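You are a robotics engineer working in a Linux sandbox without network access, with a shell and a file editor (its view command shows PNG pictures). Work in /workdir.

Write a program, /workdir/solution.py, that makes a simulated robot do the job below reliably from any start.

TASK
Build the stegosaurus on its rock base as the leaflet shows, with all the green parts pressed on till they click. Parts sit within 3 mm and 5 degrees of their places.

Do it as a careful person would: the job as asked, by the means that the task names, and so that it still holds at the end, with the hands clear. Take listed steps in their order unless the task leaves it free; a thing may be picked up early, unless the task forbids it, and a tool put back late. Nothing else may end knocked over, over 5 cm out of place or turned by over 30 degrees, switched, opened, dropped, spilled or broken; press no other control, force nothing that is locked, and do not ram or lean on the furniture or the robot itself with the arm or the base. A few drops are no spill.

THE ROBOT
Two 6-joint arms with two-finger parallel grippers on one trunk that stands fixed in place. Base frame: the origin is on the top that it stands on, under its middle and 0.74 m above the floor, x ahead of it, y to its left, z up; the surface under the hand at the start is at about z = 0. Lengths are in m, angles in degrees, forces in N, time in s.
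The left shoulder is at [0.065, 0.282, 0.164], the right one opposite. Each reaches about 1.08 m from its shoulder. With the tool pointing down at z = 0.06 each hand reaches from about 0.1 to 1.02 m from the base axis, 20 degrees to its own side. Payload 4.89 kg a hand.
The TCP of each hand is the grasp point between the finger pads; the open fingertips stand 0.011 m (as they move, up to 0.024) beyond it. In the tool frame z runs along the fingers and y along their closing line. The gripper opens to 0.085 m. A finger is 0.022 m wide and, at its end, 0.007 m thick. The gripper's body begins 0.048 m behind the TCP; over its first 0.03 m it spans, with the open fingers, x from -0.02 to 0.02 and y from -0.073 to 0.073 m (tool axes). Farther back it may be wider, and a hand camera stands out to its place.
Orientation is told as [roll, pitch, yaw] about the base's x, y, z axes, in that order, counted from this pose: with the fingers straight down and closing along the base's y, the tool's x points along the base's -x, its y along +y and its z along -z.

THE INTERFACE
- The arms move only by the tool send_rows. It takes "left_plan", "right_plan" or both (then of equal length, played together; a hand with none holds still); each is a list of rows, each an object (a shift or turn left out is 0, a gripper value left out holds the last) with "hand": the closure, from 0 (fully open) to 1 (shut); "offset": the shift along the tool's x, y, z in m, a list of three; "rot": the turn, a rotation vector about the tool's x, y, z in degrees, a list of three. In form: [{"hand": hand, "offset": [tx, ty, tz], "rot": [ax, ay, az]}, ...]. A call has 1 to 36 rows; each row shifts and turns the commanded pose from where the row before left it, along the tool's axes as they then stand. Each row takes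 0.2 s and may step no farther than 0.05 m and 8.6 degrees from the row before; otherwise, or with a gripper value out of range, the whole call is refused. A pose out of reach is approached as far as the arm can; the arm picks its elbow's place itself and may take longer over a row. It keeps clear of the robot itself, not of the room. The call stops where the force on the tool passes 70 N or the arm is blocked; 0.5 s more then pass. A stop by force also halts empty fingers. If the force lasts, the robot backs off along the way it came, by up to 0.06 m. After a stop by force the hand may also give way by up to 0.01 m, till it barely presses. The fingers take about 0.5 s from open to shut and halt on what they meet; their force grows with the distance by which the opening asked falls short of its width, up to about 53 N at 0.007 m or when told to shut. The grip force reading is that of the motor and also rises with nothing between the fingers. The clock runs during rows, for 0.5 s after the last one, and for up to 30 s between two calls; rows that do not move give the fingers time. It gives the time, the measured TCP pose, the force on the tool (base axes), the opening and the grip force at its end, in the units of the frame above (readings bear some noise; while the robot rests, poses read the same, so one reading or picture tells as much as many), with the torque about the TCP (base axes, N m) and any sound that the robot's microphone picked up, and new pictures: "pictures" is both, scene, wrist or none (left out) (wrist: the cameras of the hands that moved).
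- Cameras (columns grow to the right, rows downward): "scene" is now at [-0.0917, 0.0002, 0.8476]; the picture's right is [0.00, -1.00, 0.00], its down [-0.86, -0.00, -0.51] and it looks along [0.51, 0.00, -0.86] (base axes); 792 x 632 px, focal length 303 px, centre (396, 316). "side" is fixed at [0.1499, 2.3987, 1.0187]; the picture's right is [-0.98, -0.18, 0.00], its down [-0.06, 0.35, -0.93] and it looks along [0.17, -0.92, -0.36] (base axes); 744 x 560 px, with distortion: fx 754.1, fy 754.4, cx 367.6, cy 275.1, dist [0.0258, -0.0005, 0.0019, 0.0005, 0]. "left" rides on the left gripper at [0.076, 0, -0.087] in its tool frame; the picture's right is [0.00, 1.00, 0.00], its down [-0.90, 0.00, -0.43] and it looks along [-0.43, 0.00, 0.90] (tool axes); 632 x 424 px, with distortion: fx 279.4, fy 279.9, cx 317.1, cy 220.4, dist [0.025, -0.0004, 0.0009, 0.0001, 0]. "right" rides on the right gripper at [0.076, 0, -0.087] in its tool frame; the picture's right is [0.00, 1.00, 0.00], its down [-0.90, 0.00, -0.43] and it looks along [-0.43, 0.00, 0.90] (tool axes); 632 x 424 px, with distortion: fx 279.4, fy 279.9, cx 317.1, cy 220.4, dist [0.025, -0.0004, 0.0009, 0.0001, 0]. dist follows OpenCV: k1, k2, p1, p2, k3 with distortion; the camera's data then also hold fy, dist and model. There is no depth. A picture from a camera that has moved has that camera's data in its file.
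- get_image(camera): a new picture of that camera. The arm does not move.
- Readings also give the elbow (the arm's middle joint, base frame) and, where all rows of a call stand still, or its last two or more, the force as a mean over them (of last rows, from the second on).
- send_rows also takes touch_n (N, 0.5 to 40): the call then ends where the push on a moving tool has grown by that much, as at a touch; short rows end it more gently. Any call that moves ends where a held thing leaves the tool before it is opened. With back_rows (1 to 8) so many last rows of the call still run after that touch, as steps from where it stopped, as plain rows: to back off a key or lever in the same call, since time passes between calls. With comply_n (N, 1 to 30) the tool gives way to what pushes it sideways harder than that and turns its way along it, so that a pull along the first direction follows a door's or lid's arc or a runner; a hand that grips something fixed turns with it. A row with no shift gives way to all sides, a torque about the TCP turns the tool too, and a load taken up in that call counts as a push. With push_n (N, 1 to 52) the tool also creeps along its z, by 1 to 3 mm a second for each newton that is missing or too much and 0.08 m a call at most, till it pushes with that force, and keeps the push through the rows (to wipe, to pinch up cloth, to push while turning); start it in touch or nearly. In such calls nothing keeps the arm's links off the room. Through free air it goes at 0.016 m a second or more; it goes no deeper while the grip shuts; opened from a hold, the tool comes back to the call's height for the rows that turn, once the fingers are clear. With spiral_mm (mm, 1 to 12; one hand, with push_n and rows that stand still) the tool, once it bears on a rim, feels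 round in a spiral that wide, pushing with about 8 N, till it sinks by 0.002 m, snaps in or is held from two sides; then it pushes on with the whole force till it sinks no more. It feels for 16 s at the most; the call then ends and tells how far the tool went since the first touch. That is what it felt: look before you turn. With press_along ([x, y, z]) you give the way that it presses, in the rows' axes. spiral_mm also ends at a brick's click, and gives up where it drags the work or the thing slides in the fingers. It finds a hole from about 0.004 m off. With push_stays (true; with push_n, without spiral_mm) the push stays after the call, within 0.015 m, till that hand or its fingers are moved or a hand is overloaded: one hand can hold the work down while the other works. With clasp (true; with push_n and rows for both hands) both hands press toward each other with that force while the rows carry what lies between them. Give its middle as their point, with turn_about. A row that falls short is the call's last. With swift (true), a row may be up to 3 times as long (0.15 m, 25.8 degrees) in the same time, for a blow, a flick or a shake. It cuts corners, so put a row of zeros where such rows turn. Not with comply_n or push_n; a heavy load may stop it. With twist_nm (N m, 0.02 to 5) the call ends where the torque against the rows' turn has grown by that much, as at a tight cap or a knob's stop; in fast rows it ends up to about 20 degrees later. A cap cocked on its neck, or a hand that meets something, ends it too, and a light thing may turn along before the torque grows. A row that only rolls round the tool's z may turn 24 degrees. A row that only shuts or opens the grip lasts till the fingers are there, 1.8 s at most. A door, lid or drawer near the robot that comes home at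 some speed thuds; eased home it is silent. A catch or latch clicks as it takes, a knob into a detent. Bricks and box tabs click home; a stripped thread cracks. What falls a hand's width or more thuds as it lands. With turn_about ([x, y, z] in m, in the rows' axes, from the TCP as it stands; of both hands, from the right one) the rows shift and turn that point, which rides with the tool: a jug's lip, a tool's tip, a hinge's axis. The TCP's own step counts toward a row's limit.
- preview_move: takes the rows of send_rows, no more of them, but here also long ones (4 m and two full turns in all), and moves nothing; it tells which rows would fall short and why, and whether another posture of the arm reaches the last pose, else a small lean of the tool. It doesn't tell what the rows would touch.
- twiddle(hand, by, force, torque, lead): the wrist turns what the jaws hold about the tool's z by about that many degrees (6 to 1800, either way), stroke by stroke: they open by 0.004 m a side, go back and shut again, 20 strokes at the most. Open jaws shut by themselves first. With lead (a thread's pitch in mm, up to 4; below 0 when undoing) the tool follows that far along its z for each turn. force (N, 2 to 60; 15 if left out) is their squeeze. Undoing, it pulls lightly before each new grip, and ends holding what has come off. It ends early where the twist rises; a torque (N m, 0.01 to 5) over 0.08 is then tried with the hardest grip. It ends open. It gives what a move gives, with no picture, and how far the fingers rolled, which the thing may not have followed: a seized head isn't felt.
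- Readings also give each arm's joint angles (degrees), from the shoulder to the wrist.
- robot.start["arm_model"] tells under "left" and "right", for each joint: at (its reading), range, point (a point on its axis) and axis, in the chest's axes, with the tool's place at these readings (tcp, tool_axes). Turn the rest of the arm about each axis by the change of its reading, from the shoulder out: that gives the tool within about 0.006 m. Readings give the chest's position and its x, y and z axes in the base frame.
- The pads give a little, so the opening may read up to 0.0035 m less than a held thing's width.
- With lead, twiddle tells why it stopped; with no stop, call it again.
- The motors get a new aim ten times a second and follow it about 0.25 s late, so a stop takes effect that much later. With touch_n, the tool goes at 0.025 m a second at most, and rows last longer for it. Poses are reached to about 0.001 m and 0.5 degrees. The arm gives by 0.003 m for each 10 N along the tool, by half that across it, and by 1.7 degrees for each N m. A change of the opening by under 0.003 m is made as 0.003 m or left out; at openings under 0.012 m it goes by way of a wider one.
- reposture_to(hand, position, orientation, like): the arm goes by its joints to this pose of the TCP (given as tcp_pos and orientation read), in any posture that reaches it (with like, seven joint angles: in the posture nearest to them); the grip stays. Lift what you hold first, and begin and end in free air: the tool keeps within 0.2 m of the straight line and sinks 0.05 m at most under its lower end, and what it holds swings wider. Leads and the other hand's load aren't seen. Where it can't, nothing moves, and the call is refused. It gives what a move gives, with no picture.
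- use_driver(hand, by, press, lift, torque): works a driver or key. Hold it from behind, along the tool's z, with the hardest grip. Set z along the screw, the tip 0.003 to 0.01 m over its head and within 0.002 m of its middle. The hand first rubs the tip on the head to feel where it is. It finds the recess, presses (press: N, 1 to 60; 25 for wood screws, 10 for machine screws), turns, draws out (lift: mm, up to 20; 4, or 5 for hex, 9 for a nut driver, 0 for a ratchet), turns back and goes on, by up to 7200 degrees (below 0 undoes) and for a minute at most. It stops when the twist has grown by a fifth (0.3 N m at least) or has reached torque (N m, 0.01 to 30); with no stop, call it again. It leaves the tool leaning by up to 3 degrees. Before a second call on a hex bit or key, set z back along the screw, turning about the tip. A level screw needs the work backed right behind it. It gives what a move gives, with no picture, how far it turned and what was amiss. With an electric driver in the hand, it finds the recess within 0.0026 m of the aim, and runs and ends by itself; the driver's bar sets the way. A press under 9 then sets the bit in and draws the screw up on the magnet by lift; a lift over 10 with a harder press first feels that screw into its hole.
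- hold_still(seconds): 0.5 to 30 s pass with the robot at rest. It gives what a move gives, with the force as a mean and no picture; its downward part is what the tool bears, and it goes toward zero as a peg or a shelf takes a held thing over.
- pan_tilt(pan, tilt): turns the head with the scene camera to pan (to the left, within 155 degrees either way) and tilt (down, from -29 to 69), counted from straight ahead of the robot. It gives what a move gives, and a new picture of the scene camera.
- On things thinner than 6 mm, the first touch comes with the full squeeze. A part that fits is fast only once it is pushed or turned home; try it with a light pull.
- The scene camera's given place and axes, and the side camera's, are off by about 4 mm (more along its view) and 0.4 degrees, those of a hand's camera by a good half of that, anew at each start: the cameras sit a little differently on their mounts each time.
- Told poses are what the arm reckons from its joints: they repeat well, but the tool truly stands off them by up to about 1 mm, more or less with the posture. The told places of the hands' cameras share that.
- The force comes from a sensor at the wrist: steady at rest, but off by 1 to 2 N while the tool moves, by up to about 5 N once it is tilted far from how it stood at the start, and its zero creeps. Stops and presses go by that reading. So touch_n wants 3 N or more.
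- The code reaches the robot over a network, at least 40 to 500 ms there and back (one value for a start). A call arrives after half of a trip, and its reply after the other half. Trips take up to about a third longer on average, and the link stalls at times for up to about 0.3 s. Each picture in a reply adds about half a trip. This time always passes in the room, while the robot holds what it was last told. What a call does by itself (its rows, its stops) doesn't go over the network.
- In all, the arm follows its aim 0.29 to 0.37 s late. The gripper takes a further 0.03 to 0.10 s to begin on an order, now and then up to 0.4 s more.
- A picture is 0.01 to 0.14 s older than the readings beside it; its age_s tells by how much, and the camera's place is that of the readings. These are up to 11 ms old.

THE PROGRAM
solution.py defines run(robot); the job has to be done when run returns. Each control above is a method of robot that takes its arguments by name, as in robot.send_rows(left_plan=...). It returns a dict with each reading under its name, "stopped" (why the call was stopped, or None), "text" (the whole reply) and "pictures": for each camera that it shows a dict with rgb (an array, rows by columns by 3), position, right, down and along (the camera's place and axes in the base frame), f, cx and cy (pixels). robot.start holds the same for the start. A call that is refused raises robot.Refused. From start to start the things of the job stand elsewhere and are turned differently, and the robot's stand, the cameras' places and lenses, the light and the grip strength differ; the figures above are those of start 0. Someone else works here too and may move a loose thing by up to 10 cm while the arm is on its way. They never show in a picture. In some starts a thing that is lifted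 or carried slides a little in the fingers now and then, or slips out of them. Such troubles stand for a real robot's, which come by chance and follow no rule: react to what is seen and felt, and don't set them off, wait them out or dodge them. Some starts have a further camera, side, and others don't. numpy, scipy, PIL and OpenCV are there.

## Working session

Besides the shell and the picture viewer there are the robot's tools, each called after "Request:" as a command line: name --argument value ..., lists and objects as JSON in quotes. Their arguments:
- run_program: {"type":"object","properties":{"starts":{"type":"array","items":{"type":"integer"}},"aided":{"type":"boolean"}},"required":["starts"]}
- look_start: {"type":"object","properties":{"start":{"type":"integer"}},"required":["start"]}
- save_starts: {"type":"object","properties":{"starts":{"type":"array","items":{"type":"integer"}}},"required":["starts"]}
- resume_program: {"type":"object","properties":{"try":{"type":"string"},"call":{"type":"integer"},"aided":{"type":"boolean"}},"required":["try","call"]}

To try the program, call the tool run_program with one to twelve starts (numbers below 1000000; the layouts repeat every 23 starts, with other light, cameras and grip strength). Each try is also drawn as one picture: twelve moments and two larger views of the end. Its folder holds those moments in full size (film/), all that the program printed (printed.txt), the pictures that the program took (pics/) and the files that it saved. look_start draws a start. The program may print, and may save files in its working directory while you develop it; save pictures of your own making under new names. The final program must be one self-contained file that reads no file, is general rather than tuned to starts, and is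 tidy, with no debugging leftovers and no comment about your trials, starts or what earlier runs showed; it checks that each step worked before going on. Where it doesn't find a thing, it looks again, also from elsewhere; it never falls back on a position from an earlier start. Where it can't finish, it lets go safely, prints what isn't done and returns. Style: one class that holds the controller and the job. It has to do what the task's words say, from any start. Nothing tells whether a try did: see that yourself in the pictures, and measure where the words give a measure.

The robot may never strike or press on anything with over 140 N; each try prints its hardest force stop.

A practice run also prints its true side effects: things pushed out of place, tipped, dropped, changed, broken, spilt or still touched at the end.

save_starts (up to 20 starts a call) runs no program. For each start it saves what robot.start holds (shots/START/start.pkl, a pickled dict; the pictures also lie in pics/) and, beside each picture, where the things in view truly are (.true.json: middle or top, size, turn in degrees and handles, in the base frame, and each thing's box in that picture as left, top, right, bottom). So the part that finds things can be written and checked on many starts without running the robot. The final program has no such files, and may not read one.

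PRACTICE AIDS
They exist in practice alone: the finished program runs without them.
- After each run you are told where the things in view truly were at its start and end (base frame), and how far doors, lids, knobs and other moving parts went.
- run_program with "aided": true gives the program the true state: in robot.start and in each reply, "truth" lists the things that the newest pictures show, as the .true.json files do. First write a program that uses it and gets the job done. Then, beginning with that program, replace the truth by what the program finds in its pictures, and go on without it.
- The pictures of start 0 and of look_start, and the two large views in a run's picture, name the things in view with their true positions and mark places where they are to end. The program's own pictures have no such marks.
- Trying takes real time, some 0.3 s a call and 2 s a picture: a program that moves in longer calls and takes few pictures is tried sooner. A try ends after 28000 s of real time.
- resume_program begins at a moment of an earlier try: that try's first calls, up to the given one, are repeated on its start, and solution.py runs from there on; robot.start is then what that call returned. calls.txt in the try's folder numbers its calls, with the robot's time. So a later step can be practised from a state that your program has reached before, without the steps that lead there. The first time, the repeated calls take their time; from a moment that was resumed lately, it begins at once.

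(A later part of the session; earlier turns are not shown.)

```bash
cd /workdir; sed -n 420,800p dev/core.py
```

```text
        image = np.log(cv2.GaussianBlur(view.image, (0, 0), 1.0) + 15)
        field = (((cv2.Sobel(image, -1, 1, 0) + 1j * cv2.Sobel(image, -1, 0, 1)) / 8) ** 2).mean(2)
        field = field / (abs(field) + 0.012 ** 2)
        field = np.dstack([field.real, field.imag]).astype(np.float32)
        for score, yaw in zip(scores, yaws):
            turn = frame(yaw=yaw)
            spots = grid + apply(turn, points)
            at = pixels(view, spots)
            heading = -(unit(pixels(view, spots + apply(turn, along)) - at) @ [1, 1j]) ** 2
            seen = sample(field, at)
            score += (seen[..., 0] * heading.real + seen[..., 1] * heading.imag).mean(1)
    turn, spot = np.unravel_index(scores.argmax(), scores.shape)
    return frame(*grid[spot, 0], yaw=yaws[turn])


def from_table(kind):
    """Whether a kind of part is laid out on the table, not in the rack."""
    return KIT[kind].colour in ("green", "cream")


def middle(thing):
    return apply(thing.pose, KIT[thing.kind].middle)


def over(part):
    """The shift from a standing part's grasp to where the fingertips are clear above it."""
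    return frame(z=KIT[part.kind].corners[:, 2].max() - KIT[part.kind].grip.tip + 10)


def way_down(tool, opening, things):
    """The least gap between some things and a hand that comes straight down to a pose."""
    points = np.vstack([apply(thing.pose, KIT[thing.kind].points) for thing in things])
    return min(outside(hand_shape(opening).planes, apply(inv(frame(z=z) @ tool), points)) for z in (0, 25, 50, 75))


def in_line(thing, eye, target):
    """Whether the line of sight to a target meets a thing."""
    eye, target = apply(inv(thing.pose), [eye, target])
    return np.isfinite(cast(KIT[thing.kind].planes, eye, unit(target - eye)[None])[0][0])


# ---------------------------------------------------------------- parts that lie anyhow

def tangent_planes(view, contour):
    """Planes through the camera that touch a blob from all sides."""
    eye = view.camera[:3, 3]
    rays = unit(np.array([point_at(view, pixel, 0) for pixel in contour]) - eye)
    axis = unit(rays.mean(0))
    ways = Rotation.from_rotvec(np.radians(np.arange(0, 360, 20))[:, None] * axis).apply(
        unit(np.cross(axis, (0, 1, 0))))
    normals = unit(ways - ((rays / (rays @ axis)[:, None]) @ ways.T).max(0)[:, None] * axis)
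    return np.c_[normals, normals @ eye]


def poses_between(corners, planes):
    """Some unlike poses in which a shape touches all the planes best."""
    corners = corners[ConvexHull(corners).vertices]

    def rank(turns):
        room = planes[:, 3] - (planes[:, :3] @ turns.as_matrix() @ corners.T).max(2)
        shifts = room @ np.linalg.pinv(planes[:, :3]).T
        order = abs(room - shifts @ planes[:, :3].T).mean(1).argsort()
        return turns[order], shifts[order]

    chance = np.random.default_rng(0)
    turns = rank(Rotation.from_quat(chance.normal(size=(6000, 4))))[0]
    jitter = Rotation.from_rotvec(chance.normal(0, 0.08, (300, 3)))
    poses = []
    for _ in range(16):
        near, shifts = rank(jitter * turns[0])
        poses.append(frame(*shifts[0], *near[0].as_euler("xyz", degrees=True)))
        turns = turns[(turns * turns[0].inv()).magnitude() > 0.45]
    return poses


def rested(kind, pose):
    """The nearest pose in which a part rests on one of its faces, on the table, the rack or the base."""
    model = KIT[kind]
    sides, centre = ConvexHull(model.corners).equations, model.points.mean(0)
    feet = centre - sides[:, :3] * (sides[:, :3] @ centre + sides[:, 3])[:, None]
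    normals = sides[(feet @ sides[:, :3].T + sides[:, 3]).max(1) < 1e-6, :3] @ pose[:3, :3].T
    lowest = normals[normals[:, 2].argmin()]
    turn = np.eye(4)
    turn[:3, :3] = Rotation.from_rotvec(unit(np.cross(lowest, (0, 0, -1))) * np.arccos(min(-lowest[2], 1))).as_matrix()
    pivot = frame(*apply(pose, centre))
    pose = pivot @ turn @ inv(pivot) @ pose
    height = apply(pose, model.corners)[:, 2].min()
    return frame(z=min((0, 10.2, 14), key=lambda floor: abs(floor - height)) - height) @ pose


def pinches(part):
    """(merit, tool pose, width) for the ways to pinch a part between opposite faces."""
    model, far = KIT[part.kind], 1e5
    floor = max(apply(part.pose, model.corners)[:, 2].min(), 0)
    pitch = max(1, model.radius / 30)
    span = np.arange(-model.radius, model.radius, pitch)
    grid = np.stack(np.meshgrid(span, [0], span), -1).reshape(-1, 3)
    normals = model.planes[..., :3].reshape(-1, 3)
    normals = np.unique((normals * np.sign(normals @ (1, 0.3, 0.07))[:, None]).round(3), axis=0) @ part.pose[:3, :3].T
    for normal in unit(normals[abs(normals[:, 2]) < 0.7]):
        across = unit(np.cross(normal, (0, 0, -1)))
        axes = frame(*middle(part))
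        axes[:3, :3] = np.c_[across, normal, np.cross(across, normal)]
        into = inv(part.pose) @ axes
        front, back = (far - cast(model.planes, apply(into, eye), unit(grid - eye) @ into[:3, :3].T)[0]
                       for eye in ((0, far, 0), (0, -far, 0)))
        solid = np.isfinite(front + back)
        cells, front, back = grid[solid], front[solid], back[solid]
        for lean in (0, 20, -20, 45, -45):
            leaning = axes @ frame(pitch=lean)
            x, _, z = apply(frame(pitch=-lean), cells).T
            for shift in np.arange(x.min() - 7, x.max() + 7, 2 * pitch) if leaning[2, 2] < -0.65 else ():
                between = abs(x - shift) < 12
                for depth in pinch_depths(leaning, shift, z[between], front[between], back[between], floor):
                    covered = between & (z < depth + 1)
                    high, low = front[covered].max(), back[covered].max()
                    touched = (abs(x - shift) < 10) & (z < depth - 0.5) & (front + back > high + low - 0.6)
                    area = touched.sum() * pitch ** 2
                    if area >= 4 and high + low < 72:
                        merit = min(area, 40) / 10 - abs(cells[touched, 0].mean()) / 15 - 10 * (1 + leaning[2, 2])
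                        tool = leaning @ frame(shift, (high - low) / 2, depth - reach(high + low))
                        yield from ((merit, tool @ frame(yaw=flip), round(high + low)) for flip in (0, 180))


def pinch_depths(axes, shift, z, front, back, floor):
    """How far along their axis the fingertips may go past a part: down to the floor, and less."""
    half = (front.max() + back.max()) / 2 + 12
    tips = apply(axes, block(shift, (front.max() - back.max()) / 2, 22, 2 * half, 0, 0))
    deepest = min((tips[:, 2].min() - floor - 1) / -axes[2, 2], z.min() + 30)
    return [depth for depth in deepest - np.array([0, 5, 12]) if depth > z.min() + 2]


def can_stand(tool, width):
    """Whether a part can be stood on the table with the tool at this pose relative to it."""
    return tool[2, 2] < -0.64 and apply(tool, hand_shape(width + 8).corners)[:, 2].min() > -1


# ---------------------------------------------------------------- the job

def step(name, kind, hand, parent, x, y, z, depth, aid=None):
    return Record(name=name, kind=kind, hand=hand, parent=parent, seat=frame(x, y, z), depth=depth, aid=aid)


# The leaflet's steps: what goes where on what, how deep it sinks in, and how the other hand keeps the
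# model from tipping meanwhile (by pressing on its back with so many newtons, or by holding its head).
STEPS = [
    step("plaque", "plaque", "left", "base", 0, -46, 6, 8),
    step("first front leg", "thin leg", "right", "base", -45, -13.5, 14, 6),
    step("second front leg", "thin leg", "right", "base", -45, 13.5, 14, 6),
    step("first hind leg", "thick leg", "right", "base", 45, -19, 14, 6),
    step("second hind leg", "thick leg", "right", "base", 45, 19, 14, 6),
    step("belly", "belly", "right", "base", 0, 0, 50, 7),
    step("back", "back", "right", "belly", 0, 0, 24, 6),
    step("neck", "neck", "right", "belly", -71, 0, 24, 6, 25),
    step("tail", "tail", "left", "belly", 71, 0, 24, 6, 25),
    step("head", "head", "right", "neck", -73, 0, 5, 6, 50),
    step("front orange plate", "orange plate", "left", "back", -38, 0, 23, 10, "head"),
    step("red plate", "red plate", "left", "back", 0, 0, 27, 10, "head"),
    step("hind orange plate", "orange plate", "left", "back", 38, 0, 23, 10, "head"),
    step("pink neck plate", "pink plate", "left", "neck", -40, 0, 10, 10, "head"),
    step("yellow neck plate", "yellow plate", "left", "neck", -12, 0, 14, 10, "head"),
    step("yellow tail plate", "yellow plate", "left", "tail", 16, 0, 14, 10, "head"),
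    step("pink tail plate", "pink plate", "left", "tail", 46, 0, 11.5, 10, "head"),
    step("inner spike", "spike", "left", "tail", 76, 0, 9, 10, "head"),
    step("outer spike", "spike", "left", "tail", 104, 0, 6.5, 10, "head"),
]
HAND = {each.kind: each.hand for each in STEPS}
PLACES = {"base": np.eye(4)}  # the pose of each part on the base
for each in STEPS:
    PLACES[each.name] = PLACES[each.parent] @ each.seat
SIDE = {"left": 1, "right": -1}
OTHER = {"left": "right", "right": "left"}
HIGH = 320.0  # the height of the TCP for looking over the table and for waiting
# How far ahead, how far to its own side and how far turned a hand looks over the table.
LOOKOUTS = ((460, 240, 0), (440, 240, 50), (570, 300, 0), (420, 380, 0), (560, 120, 0), (600, 440, 0))
WAITING = ((400, 470), (490, 470), (500, 330), (440, 300), (470, 240))
AREAS = {"base": ((360, 660), (-230, 150)), "rack": ((380, 680), (80, 480))}
NEARLY_HOME = 2.8  # the height over its seat up to which a part is surely in it
SEEN = 0.5  # the share of a thing's edges that must be found where its pose puts them

# How far a pose may be off, along and about the axes of the table or the tool, before it is fitted to pictures.
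ON_TABLE = (5, 5, 0.5, 0.2, 0.2, 8)
ON_MODEL = (1.5, 1.5, 0.8, 0.3, 0.3, 1.5)
IN_HAND = (1.5, 1.5, 0.5, 1.5, 1.5, 2)
SLID = (4, 1, 4, 2, 8, 3)
ROUGH = (6, 6, 4, 0.4, 0.4, 8)
RESTING = (5, 5, 0.1, 0.1, 0.1, 12)
ANYHOW = (4, 4, 4, 12, 12, 12)
MOUNT = (3, 3, 3, 0.4, 0.4, 0.4)


class Builder:
    """The controller of both arms, and the job. A step that goes wrong raises RuntimeError."""

    def __init__(self, robot):
        self.robot = robot
        self.start = self.reply = robot.start
        self.mount = {hand: inv(self.tool(hand)) @ camera_pose(robot.start["pictures"][hand]) for hand in SIDE}
        self.mount_error = {hand: np.eye(4) for hand in SIDE}
        self.tint = {}
        self.loose = []
        self.built = {}
        self.rack = None
        self.stray = None
        self.aside = []
        self.leaflet = Record(kind="leaflet", pose=None, home=None)
        self.held = {hand: None for hand in SIDE}
        self.aid = {hand: None for hand in SIDE}
        self.clicked = False
        self.silent = []

    def things(self):
        return [*self.loose, *self.aside, *self.built.values(), *([self.rack] if self.rack else [])]

    def planned(self, steps):
        """The parts of some steps, where they will stand on the model."""
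        return [Record(kind=each.kind, pose=self.built["base"].pose @ PLACES[each.name]) for each in steps]

    def forget(self, part):
        for things in (self.loose, self.aside):
            things[:] = [thing for thing in things if thing is not part]

    def make_stray(self, part):
        """Notes a part as the one that has to be found afresh and stood up before it is taken."""
        self.forget(part)
        self.stray = part

    def lose(self, hand):
        """Notes that the hand's part is now astray, somewhere below the hand."""
        self.stray, self.held[hand] = self.held[hand], None
        self.stray.pose = self.tool(hand) @ self.stray.pose

    # ------------------------------------------------------------ moving

    def tool(self, hand):
        return frame(*1000 * np.array(self.reply[hand + "_tcp_pos"]), *self.reply[hand + "_orientation"]) @ DOWN

    def opening(self, hand):
        return 1000 * self.reply[hand + "_opening"]

    def send(self, hand, rows, **options):
        """Plays rows; returns whether they were ended by the touch or the fit that they felt for."""
        for first in range(0, len(rows), 36):
            chunk = {k: v for k, v in options.items() if k != "pictures" or first + 36 >= len(rows)}
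            self.reply = self.robot.send_rows(**{hand + "_plan": rows[first:first + 36]}, **chunk)
            self.clicked |= "snap" in self.reply["text"]
            part = self.held[hand]
            if part is not None and ("left the tool" in self.reply["text"] or self.opening(hand) < 1.5):
                self.lose(hand)
                raise RuntimeError(f"the {part.kind} slipped out of the fingers")
            if "out of reach" in self.reply["text"]:
                raise RuntimeError(f"the {hand} hand fell short")
            if self.reply["stopped"]:
                if "touch_n" in options or "spiral_mm" in options:
                    return True
                raise RuntimeError(self.reply["stopped"])
        return False

    def rows(self, hand, goals, stride=45.0, swing=8.4):
        """Rows along straight lines through the goals, turning the way that the wrist allows."""
        here, rows = unframe(self.tool(hand) @ DOWN), []
        free_yaw = here[5] - SIDE[hand] * self.reply[hand + "_joint angles"][-1]
        for goal in goals:
            there = unframe(goal @ DOWN)
            there[5] = free_yaw + wrap(there[5] - free_yaw)
            way = there - here
            if abs(way).max() < 0.01:
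                continue
            count = int(max(norm(way[:3]) / stride, abs(way[3:]).sum() / swing)) + 1
            poses = [frame(*here + way * k / count) @ DOWN for k in range(count + 1)]
            for before, after in zip(poses, poses[1:]):
                change = inv(before) @ after
                rows.append({"offset": (change[:3, 3] / 1000).tolist(),
                             "rot": Rotation.from_matrix(change[:3, :3]).as_rotvec(degrees=True).tolist()})
            here = there
        return rows

    def reaches(self, hand, *goals):
        reply = self.robot.preview_move(**{hand + "_plan": self.rows(hand, goals, 150, 35) or [{}]})
        return "short" not in reply["text"]

    def move(self, hand, *goals, opening=None, stride=45.0, still=0, **options):
        if len(goals) > 1 and not self.reaches(hand, *goals):
            raise RuntimeError(f"a place is out of the {hand} hand's reach")
        rows = self.rows(hand, goals, stride) + [{} for _ in range(still)] or [{}]
        if opening is not None:
            rows[0]["hand"] = float(np.clip(1 - opening / STROKE, 0, 1))
        return self.send(hand, rows, **options)

    def grip(self, hand, opening):
        self.move(hand, opening=opening, still=2)

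    def rise(self, hand, height, **options):
        self.move(hand, frame(z=height) @ self.tool(hand), stride=12, **options)

    def push(self, hand, force, seconds, **options):
        """Presses straight down, however the tool leans."""
        down = (-self.tool(hand)[2, :3]).tolist()
        return self.send(hand, [{} for _ in range(round(5 * seconds))], push_n=force, press_along=down, **options)

    def flying_height(self, hand, *poses):
        """The least height of the TCP at which the hand and its load clear what stands along a path."""
        load = self.held[hand]
        hanging = np.array([(0, 60, 25), (0, -60, 25)]) if load is None else apply(load.pose, KIT[load.kind].corners)
        below = max(-(hanging @ pose[2, :3]).min() for pose in poses)
        path = np.vstack([np.linspace(a[:2, 3], b[:2, 3], 12) for a, b in zip(poses, poses[1:])])
        top = 56.0
        for thing in self.things():
            points = apply(thing.pose, KIT[thing.kind].points[::4])
            near = norm(points[:, None, :2] - path, axis=2).min(1) < max(60, norm(hanging[:, :2], axis=1).max() + 25)
            top = points[near, 2].max(initial=top)
        return top + below + 15

    def route(self, hand, goal):
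        """The way to a pose: up, round the leaflet, over all else that stands, and down."""
        here = self.tool(hand)
        front = apply(self.leaflet.pose, KIT["leaflet"].corners)[:, 0].max() + 70
        path = [here, goal]
        if norm((goal - here)[:2, 3]) > 90:
            path[1:1] = [frame(max(0, front - pose[0, 3])) @ pose for pose in path]
        height = self.flying_height(hand, *path)
        heights = np.maximum(height, [here[2, 3]] * (len(path) // 2) + [goal[2, 3]] * (len(path) // 2))
        return [frame(z=z - pose[2, 3]) @ pose for z, pose in zip(heights, path)] + [goal]

    def clearance(self, tool, opening, *ignored):
        """The gap between the hand and the things around it, on its way down to a pose."""
        things = [thing for thing in self.things() + [self.leaflet] if all(thing is not other for other in ignored)]
        return way_down(tool, opening, things)

    def room(self, hand, pose):
        """The gap between an arm and the leaflet with the tool at a pose."""
        return leaflet_gap(self.leaflet.pose, arm_spheres(self.start, hand, pose))

    def park(self, hand, wide=False):
        """Has the hand wait at its own side; wide, so that the other one may cross the middle."""
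        spots = [frame(x, SIDE[hand] * y, HIGH) @ DOWN for x, y in WAITING if wide or y < 400]
        goal = max(spots, key=lambda spot: min(self.room(hand, spot), 20))
        if norm((goal - self.tool(hand))[:3, 3]) > 10:
            self.move(hand, *self.route(hand, goal))

    # ------------------------------------------------------------ seeing

    def view_of(self, name):
        picture = self.reply["pictures"][name]
        image = cv2.GaussianBlur(picture["rgb"].astype(np.float32), (0, 0), 0.6)
        if name not in self.tint:
            self.tint[name] = np.median(((image + 4) / (image[..., 1:2] + 4)).reshape(-1, 3), axis=0)
        view = Record(hand=name, image=image, grey=self.tint[name] * np.median(image[:260, :, 1] + 4),
                      camera=camera_pose(picture), focal=np.array([picture["f"], picture.get("fy", picture["f"])]),
                      centre=np.array([picture["cx"], picture["cy"]]) - 0.5,
                      dist=picture.get("dist", np.zeros(5)))
        if name in SIDE:
            view.tool = self.tool(name)
            view.told = view.tool @ self.mount[name]
            view.camera = view.told @ self.mount_error[name]
            view.gripper = faces(gripper(self.opening(name)))
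        return view

    def look(self, hand, *goals, opening=None):
        self.move(hand, *goals, opening=opening, still=2, pictures="wrist")
        return self.view_of(hand)

    def surveys(self, hand, first=0):
        """Views over the table, one from each lookout that the leaflet leaves free."""
        for index, (x, y, yaw) in enumerate(LOOKOUTS[first:], first):
            goal = frame(x, SIDE[hand] * y, HIGH, pitch=15, yaw=SIDE[hand] * yaw) @ DOWN
            if index == 0 or self.room(hand, goal) > 12:
                yield self.look(hand, *self.route(hand, goal), opening=None if self.held[hand] else STROKE)

    def blockers(self, view, thing, pose):
        """What may hide a thing from a view."""
        found = [(view.gripper, view.tool)]
        load = self.held[view.hand]
        if load is not None and load is not thing:
            found.append((KIT[load.kind].planes, view.tool @ load.pose))
        eye, target = view.camera[:3, 3], apply(pose, KIT[thing.kind].middle)
        sight = eye + (target - eye) * np.linspace(0, 1, 12)[:, None]
        for other in self.things():
            model = KIT[other.kind]
            if other is not thing and norm(sight - middle(other), axis=1).min() < model.radius + KIT[thing.kind].radius:
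                found.append((model.planes, other.pose))
```

```bash
cd /workdir; sed -n 800,1220p dev/core.py
```

```text
                found.append((model.planes, other.pose))
        return found

    def fit(self, thing, views, spread, radii=(5, 3, 2), calibrate=False):
        """Moves a thing's pose onto the edges in the views; returns the share of its edges that were found."""
        model, hand = KIT[thing.kind], views[0].hand
        carriers = [view.tool if thing is self.held[hand] else np.eye(4) for view in views]
        axes = np.eye(12)
        axes[:6, :6] = np.kron(np.eye(2), thing.pose[:3, :3])
        trust = axes.T @ np.diag(1 / np.r_[spread, MOUNT if calibrate else np.full(6, 1e-4)] ** 2) @ axes
        prior = thing.pose, np.eye(4) if calibrate else self.mount_error[hand]
        for radius in radii:
            matches = []
            for view, carrier in zip(views, carriers):
                view.camera = view.told @ self.mount_error[hand]
                pose = carrier @ thing.pose
                index, outline = visible_edges(view, thing.kind, pose, self.blockers(view, thing, pose))
                if len(index):
                    points = model.points[index]
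                    at = pixels(view, apply(pose, points))
                    along = unit(pixels(view, apply(pose, points + 0.1 * model.along[index])) - at)
                    worth = np.where(outline, 1.0, 0.3)
                    matches.append((view, carrier, points, worth, *find_edges(view, at, along, radius)))
            if not matches:
                return 0.0
            for _ in range(3):
                matrix = trust
                pull = trust @ np.r_[unframe(inv(prior[0]) @ thing.pose),
                                     unframe(inv(prior[1]) @ self.mount_error[hand])]
                found = expected = 0.0
                for view, carrier, points, worth, edges, normals, weights in matches:
                    to_camera = inv(view.told @ self.mount_error[hand]) @ carrier @ thing.pose
                    local = apply(to_camera, points)
                    miss = ((project(view, local) - edges) * normals).sum(1)
                    slope = view.focal * normals / local[:, 2:]
                    slope = np.c_[slope, -(slope * local[:, :2]).sum(1) / local[:, 2]]
                    own = slope @ to_camera[:3, :3]
                    jacobian = np.c_[own, np.radians(np.cross(points, own)),
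                                     -slope, -np.radians(np.cross(local, slope))]
                    weight = worth * weights / (1 + (miss / (0.2 * radius)) ** 2) / 0.6 ** 2
                    matrix = matrix + jacobian.T @ (jacobian * weight[:, None])
                    pull = pull + jacobian.T @ (weight * miss)
                    found += (worth * np.exp(-(miss / 0.8) ** 2) * (weights > 0.15)).sum()
                    expected += worth.sum()
                change = -np.linalg.solve(matrix, pull)
                thing.pose = thing.pose @ frame(*change[:6])
                if calibrate:
                    self.mount_error[hand] = self.mount_error[hand] @ frame(*change[6:])
        return found / max(expected, 10)

    def agreement(self, thing, view):
        """The share of a thing's edges that a view shows at about its pose."""
        pose = thing.pose
        share = self.fit(thing, [view], (0.3, 0.3, 0.3, 0.2, 0.2, 0.3), (2,))
        thing.pose = pose
        return share

    def fit_best(self, thing, views, spread, guesses, radii=(8, 4, 2), enough=1.0):
        """As fit, from each of some first guesses in turn until one is good enough."""
        results = []
        for thing.pose in guesses:
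            results.append((self.fit(thing, views, spread, radii), thing.pose))
            if results[-1][0] > enough:
                break
        share, thing.pose = max(results, key=lambda result: result[0])
        return share

    def search(self, thing, views, spread):
        """As fit, for a thing that may stand some way off."""
        guesses = [thing.pose @ frame(x, y) for x, y in product((0, 5, -5), repeat=2)]
        return self.fit_best(thing, views, spread, guesses, enough=0.66)

    def fit_either_way(self, thing, views, spread):
        """As fit, for a thing that looks much the same from both ends."""
        turned = thing.pose @ frame(2 * KIT[thing.kind].middle[0], yaw=180)
        return self.fit_best(thing, views, spread, (thing.pose, turned), (5, 3, 2))

    def fit_leg(self, leg, views):
        """As fit, for a leg whose kind and turn are not known yet."""
        x, y = leg.pose[:2, 3]
        results = []
        for leg.kind in ("thin leg", "thick leg"):
            for yaw in range(0, 180, 20):
                leg.pose = frame(x, y, yaw=yaw)
                results.append((self.fit(leg, views, (2, 2, 0.3, 0.2, 0.2, 8), (4, 2)), leg.kind, leg.pose))
        share, leg.kind, leg.pose = max(results, key=lambda result: result[0])
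        return share

    def take_stock(self, view):
        """Notes the loose parts that a view shows standing on the table."""
        eye = view.camera[:3, 3]
        for kind, pose, _ in standing_parts(view):
            part = Record(kind=kind, pose=pose)
            if any(in_line(thing, eye, middle(part)) for thing in (self.leaflet, *self.built.values())):
                continue
            known = [thing for thing in self.loose if norm(middle(thing) - middle(part)) < 22]
            part.range = norm(middle(part) - eye)
            if any(thing.range < part.range and norm(middle(thing) - middle(part)) < 6 for thing in known):
                continue
            for thing in known:
                self.forget(thing)
            part.share = self.fit_leg(part, [view]) if "leg" in kind else self.fit_either_way(part, [view], ON_TABLE)
            self.loose += [part] if part.share > 0.35 else known

    def take_rack_stock(self, view):
        """Notes which parts stand in the rack's slots."""
        self.loose = [thing for thing in self.loose if from_table(thing.kind)]
        masks = {kind: colour_mask(view, KIT[kind].colour) for kind in HAND if not from_table(kind)}
        found = []
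        for place in RACK_SLOTS:
            parts = [Record(kind=kind, pose=self.rack.pose @ place, share=0, range=0) for kind in masks]
            for part in parts:
                drawn = silhouette(view, KIT[part.kind].solids, part.pose)
                if part.kind == "spike" or masks[part.kind][drawn].sum() > 0.4 * drawn.sum():
                    part.share = self.fit(part, [view], (0.5, 0.5, 0.3, 1, 1, 1), (3, 2))
            found.append(max(parts, key=lambda part: part.share))
        self.loose += [part for part in found if part.share > SEEN]

    def locate(self, thing, views):
        """Finds the base or the rack afresh, in the first of the views that shows it."""
        xs, ys = (np.arange(*limits, 5) for limits in AREAS[thing.kind])
        for view in views:
            thing.pose = find_outline([view], thing.kind, xs, ys, range(0, KIT[thing.kind].period, 4))
            if thing.kind == "base":
                self.follow(thing)
            if self.fit_either_way(thing, [view], ROUGH) > SEEN or self.search(thing, [view], ROUGH) > SEEN:
                thing.pose = frame(z=-thing.pose[2, 3]) @ upright(thing.pose)
                return
        raise RuntimeError(f"the {thing.kind} is not to be seen")

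    def follow(self, part):
        """Moves all that is built along with one part whose pose has been measured."""
        x, y, _, _, _, yaw = unframe(upright(part.pose) @ inv(part.place))
        for other in self.built.values():
            if other is not part:
                other.pose = frame(x, y, yaw=yaw) @ other.place

    def measure_model(self, name, views):
        """Fits a part of the model to the views; returns whether it was found about where it was."""
        part = self.built[name]
        before = part.pose
        if self.search(part, views, ON_MODEL) < SEEN:
            part.pose = before
            return False
        self.follow(part)
        return True

    def find_model(self, hand):
        self.locate(self.built["base"], self.surveys(hand))
        self.follow(self.built["base"])

    # ------------------------------------------------------------ getting ready

    def find_leaflet(self):
        """Measures where the leaflet stands; returns each hand's view over the table."""
        self.move("left", pictures="scene")
        scene = self.view_of("scene")
        self.leaflet.pose = find_outline(
            [scene], "leaflet", np.arange(180, 420, 5), np.arange(-240, 241, 8), range(66, 116, 2))
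        views = {hand: next(self.surveys(hand)) for hand in SIDE}
        x, y, _, _, _, yaw = unframe(self.leaflet.pose)
        self.leaflet.pose = find_outline([scene, *views.values()], "leaflet", x + np.arange(-12, 13, 2),
                                         y + np.arange(-90, 91, 3), yaw + np.arange(-3, 3.1, 0.5))
        return views

    def prepare(self):
        views = self.find_leaflet()
        self.leaflet.home = self.leaflet.pose
        self.rack = Record(kind="rack", pose=np.eye(4))
        self.built["base"] = Record(kind="base", pose=np.eye(4), place=np.eye(4))
        self.locate(self.rack, chain([views["left"]], self.surveys("left", 1)))
        self.locate(self.built["base"], chain([views["right"]], self.surveys("right", 1)))
        for view in chain(views.values(), islice(self.surveys("right", 1), 1)):
            self.take_stock(view)
        self.make_room()
        for hand in ("right", "left"):
            self.park(OTHER[hand])
            self.calibrate(hand)

    def calibrate(self, hand):
        """Finds how the hand's camera truly sits, from views all round the base."""
        base = self.built["base"]
        for _ in range(3):
            x, y = base.pose[:2, 3]
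            views, places = [], []
            for z, pitch, yaw in ((110, 0, 100), (75, -12, 35), (75, 12, -30), (75, -12, -90), (75, 0, -145)):
                goal = frame(x, y, z, pitch=pitch, yaw=SIDE[hand] * yaw) @ DOWN
                views.append(self.look(hand, *([goal] if views else self.route(hand, goal))))
                if self.search(base, views[-1:], ROUGH) < 0.4:
                    break
                places.append(base.pose[:3, 3])
            else:
                matrix = np.vstack([np.c_[np.eye(3, 2), -view.told[:3, :3]] for view in views])
                x, y, *shift = np.linalg.lstsq(matrix, np.concatenate(places), rcond=None)[0]
                base.pose, self.mount_error[hand] = frame(x, y, yaw=unframe(base.pose)[5]), frame(*shift)
                self.fit(base, views, ON_TABLE, (4, 3, 2), calibrate=True)
                if all(self.agreement(base, view) > SEEN for view in views):
                    return
            self.mount_error[hand] = np.eye(4)
            self.find_model(hand)
        raise RuntimeError(f"the {hand} camera could not be calibrated")

    def working_poses(self):
        """(hand, pose) for the places that the job takes the hands to."""
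        base = self.built["base"].pose
        spots = [(HAND[part.kind], *middle(part)[:2], 27) for part in self.loose]
        spots += [("left", *(self.rack.pose @ place)[:2, 3], 40) for place in RACK_SLOTS]
        for side in (1, -1):
            spots += [("right", *apply(base, (x, side * 40, z))) for x, z in ((45, 55), (-45, 55), (-144, 100))]
            spots += [("left", *apply(base, (x, side * 46, z))) for x, z in ((0, 45), (-111, 120), (175, 110))]
        holding = base @ PLACES["head"] @ head_grip(35) @ frame(z=-55)
        return [(hand, frame(x, y, z) @ DOWN) for hand, x, y, z in spots] + [("right", holding)]

    def better_place(self):
        """Where to slide the leaflet's stand if it is in the way of an arm, else None."""
        spheres = np.vstack([arm_spheres(self.start, hand, pose) for hand, pose in self.working_poses()])
        here = self.leaflet.pose
        gap = leaflet_gap(here, spheres)
        if gap > 14:
            return None
        points = apply(inv(here), np.vstack([apply(thing.pose, KIT[thing.kind].points) for thing in self.things()]))
        options = []
        for along, back in product(range(-160, 161, 10), (0, 15, -15, 30, -30)):
            swept = faces([np.vstack([block(0, 90, 420, 180, -1, 60) + end for end in (0, (along, back, 0))])])
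            room = min(leaflet_gap(here @ frame(along, back), spheres), 2 * outside(swept, points))
            options.append((min(room, 28) - 0.03 * np.hypot(along, back) - 0.05 * abs(back), room, along, back))
        _, room, along, back = max(options)
        return here @ frame(along, back) if room > gap + 8 else None

    def make_room(self):
        for _ in range(3):
            goal = self.better_place()
            if goal is None:
                return
            self.slide_leaflet(goal)

    def slide_leaflet(self, goal):
        """Takes the leaflet by its top edge and slides it, with its stand, to a pose."""
        hand = "left" if (self.leaflet.pose + goal)[1, 3] < 0 else "right"
        side = SIDE[hand]
        for each in SIDE:
            self.park(each)
        for lean, along in product((30, 15, 45, 0), (110, 60, 150, 190)):
            grip = BOARD @ frame(side * along, 1.5, 300, pitch=side * lean) @ frame(yaw=90 - 90 * side) @ DOWN
            first, last = self.leaflet.pose @ grip, goal @ grip
            before, after = frame(z=70) @ first, frame(z=70) @ last
            ahead = frame(420 - before[0, 3], z=30) @ before
            if self.reaches(hand, ahead, before, first, last, after):
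                break
        else:
            raise RuntimeError("the leaflet is out of reach")
        self.move(hand, ahead, before, opening=60)
        if not self.move(hand, first, stride=10, touch_n=5):
            self.grip(hand, 0)
            self.move(hand, last, stride=6)
            self.leaflet.pose = goal
            self.grip(hand, 60)
        after = frame(z=70) @ self.tool(hand)
        self.move(hand, after, frame(420 - after[0, 3], z=30) @ after)
        self.park(hand)
        self.find_leaflet()

    # ------------------------------------------------------------ taking a part

    def find_on_table(self, hand, kind):
        """A standing part of a kind, and a view of it from close by."""
        last_seen = [thing for thing in self.loose if thing.kind == kind]
        for overview in chain([None], self.surveys(hand)):
            if overview:
                self.take_stock(overview)
            for _ in range(4):
                guesses = [thing for thing in self.loose if thing.kind == kind
                           or "leg" in kind and "leg" in thing.kind and thing.range > 300]
                if not guesses:
                    break
                guess = min(guesses, key=lambda thing: (thing.kind != kind, -thing.share))
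                x, y, _ = middle(guess)
                yaw = (90 if KIT[kind].period == 180 else unframe(guess.pose)[5]) - KIT[kind].grip.turn
                view = self.look(hand, *self.route(hand, frame(max(x, 300), y, 120, yaw=yaw) @ DOWN), opening=STROKE)
                self.forget(guess)
                self.take_stock(view)
                for part in self.loose:
                    if part.kind == kind and part.share > SEEN and norm(middle(part) - middle(guess)) < 22:
                        return part, view
        self.stray = Record(kind=kind, pose=(last_seen + [self.built["base"]])[0].pose)
        raise RuntimeError(f"no standing {kind} is to be seen")

    def view_rack(self, hand, shift):
        """Takes stock of the rack from above a place along it; returns the view."""
        for _ in range(3):
            x, y, _, _, _, yaw = unframe(self.rack.pose @ frame(shift))
            goal = frame(x, y, 130, yaw=wrap(yaw - 90, 180)) @ DOWN
            view = self.look(hand, *self.route(hand, goal), opening=STROKE)
            if self.search(self.rack, [view], ON_TABLE) > 0.45:
                self.take_rack_stock(view)
                return view
            self.locate(self.rack, self.surveys(hand))
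        raise RuntimeError("the rack is not to be seen")

    def find_in_rack(self, hand, kind):
        """A part of a kind in the rack, and a view of it."""
        for shift in (0, 40, -40):
            view = self.view_rack(hand, shift)
            parts = [part for part in self.loose if part.kind == kind]
            if parts:
                return max(parts, key=lambda part: part.share), view
        self.stray = Record(kind=kind, pose=self.rack.pose)
        raise RuntimeError(f"no {kind} is to be seen in the rack")

    def line_up(self, part):
        """Of the two poses of a part that is alike at both ends, chooses the one that faces as the base does."""
        if KIT[part.kind].period == 180 and (inv(part.pose) @ self.built["base"].pose)[0, 0] < 0:
            part.pose = part.pose @ frame(yaw=180)

    def grasp(self, part, lean):
        """The tool's pose for taking a standing part."""
        grip = KIT[part.kind].grip
        x, y, z = apply(part.pose, (grip.x, 0, grip.tip + 11 * np.sin(np.radians(abs(lean)))))
        return frame(x, y, z, pitch=lean, yaw=unframe(part.pose)[5] - grip.turn) @ frame(z=reach(grip.width)) @ DOWN

    def choose_grasp(self, hand, part):
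        """The lean and opening with which the hand gets at a standing part best, or None."""
        options = []
        for lean, margin in product((0, 15, -15, 30, -30), (14, 9)):
            opening = KIT[part.kind].grip.width + margin
            gap = self.clearance(self.grasp(part, lean), opening, part)
            if gap > -3:
                options.append((min(gap, 2) - 0.03 * abs(lean) + 0.02 * margin, lean, opening))
        for _, lean, opening in sorted(options, reverse=True):
            grasp = self.grasp(part, lean)
            if self.reaches(hand, over(part) @ grasp, frame(-3, z=-3) @ grasp, frame(z=70) @ grasp):
                return lean, opening
        return None

    def take(self, hand, kind):
        """Picks up a part of a kind: the stray one, if there is one."""
        on_table = from_table(kind)
        if self.stray:
            part, view = self.stray, self.stray.view
        else:
            part, view = (self.find_on_table if on_table else self.find_in_rack)(hand, kind)
            if on_table and self.room(hand, self.grasp(part, 0)) < 5 and self.better_place() is not None:
                raise RuntimeError("the leaflet is in the way")
        self.line_up(part)
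        choice = self.choose_grasp(hand, part)
        if choice is None:
            self.make_stray(part)
            raise RuntimeError(f"the {kind} cannot be taken as it stands")
        lean, opening = choice
        goal = over(part) @ self.grasp(part, lean)
        close = self.look(hand, *([goal] if on_table and not self.stray else self.route(hand, goal)), opening=opening)
        self.fit(part, [view, close], ON_TABLE if on_table else ON_MODEL, (3, 2))
        if self.agreement(part, close) < 0.4:
            self.forget(part)
            raise RuntimeError(f"the {kind} is no longer where it was")
        grasp = self.grasp(part, lean)
        self.move(hand, over(part) @ grasp)
        self.pick_up(hand, part, grasp, KIT[kind].grip.width)

    def close_on(self, hand, kind, grasp, width):
        """Feels forward to a grasp and shuts the fingers on a part."""
        start, opening = self.tool(hand), self.opening(hand)
        if not self.move(hand, grasp, stride=10, touch_n=6) or norm((self.tool(hand) - grasp)[:3, 3]) < 3:
            self.grip(hand, 0)
            if -4 < self.opening(hand) - width < 3:
                return
            self.grip(hand, opening)
        self.move(hand, start, stride=10)
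        raise RuntimeError(f"the fingers did not get hold of the {kind}")

    def pick_up(self, hand, part, grasp, width):
        self.close_on(hand, part.kind, grasp, width)
        self.forget(part)
        part.pose = inv(self.tool(hand)) @ part.pose
        self.held[hand], self.stray = part, None
        self.move(hand, frame(z=15) @ self.tool(hand), stride=6)

    # ------------------------------------------------------------ a part that went astray

    def unknown_blobs(self, view, kind):
        """(place, contour) of the patches of a kind's colour that no known thing accounts for."""
        model = KIT[kind]
        known = silhouette(view, gripper(self.opening(view.hand))[:-1], view.tool)
        for thing in self.things():
            other = KIT[thing.kind]
            if other.colour == model.colour and apply(inv(view.camera) @ thing.pose, other.corners)[:, 2].min() > 20:
                known |= silhouette(view, other.solids, thing.pose)
        mask = colour_mask(view, model.colour) & (1 - cv2.dilate(known.astype(np.uint8), np.ones((7, 7), np.uint8)))
        for operation, size in ((cv2.MORPH_OPEN, 3), (cv2.MORPH_CLOSE, 9)):
            mask = cv2.morphologyEx(mask, operation, np.ones((size, size), np.uint8))
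        for contour in cv2.findContours(mask, cv2.RETR_EXTERNAL, cv2.CHAIN_APPROX_SIMPLE)[0]:
            centre, radius = cv2.minEnclosingCircle(contour)
            spot = point_at(view, np.array(centre), 12)
            scale = apply(inv(view.camera), spot)[2] / view.focal[0]
            if (0.25 < radius * scale / model.radius < 2 and cv2.contourArea(contour) * scale ** 2 > 25
                    and 200 < spot[0] < 700 and -300 < SIDE[view.hand] * spot[1] < 650
                    and not in_line(self.leaflet, view.camera[:3, 3], spot)):
                yield spot, contour[:, 0].astype(float)

    def views_round(self, hand, spot):
        """Three views of a spot from all round, from as low as the hand and the arm can go."""
        for z in range(100, 301, 40):
            goals = [frame(max(spot[0], 310), spot[1], z, yaw=SIDE[hand] * yaw) @ DOWN for yaw in range(90, -131, -55)]
            if all(self.clearance(goal, STROKE) > 12 and self.room(hand, goal) > 5 for goal in goals):
                break
        return [self.look(hand, *self.route(hand, goal), opening=STROKE) for goal in goals[::2]]

    def fit_stray(self, views, spot):
        """Finds how the stray part lies near a spot; returns the share of its edges that were found."""
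        part, model = self.stray, KIT[self.stray.kind]
        planes, guesses = [], [part.pose]
        for view in views:
            blobs = [(norm((place - spot)[:2]), contour) for place, contour in self.unknown_blobs(view, part.kind)]
            distance, contour = min(blobs, key=lambda blob: blob[0], default=(np.inf, None))
            if distance < 45:
                planes.append(tangent_planes(view, contour))
        if len(planes) > 1:
            guesses += poses_between(model.corners, np.vstack(planes))
            if not from_table(part.kind):
                guesses += poses_between(model.corners[model.corners[:, 2] > 8], np.vstack(planes))
        free, pose = self.fit_best(part, views, ANYHOW, guesses, (6, 4, 2), 0.85), part.pose
```

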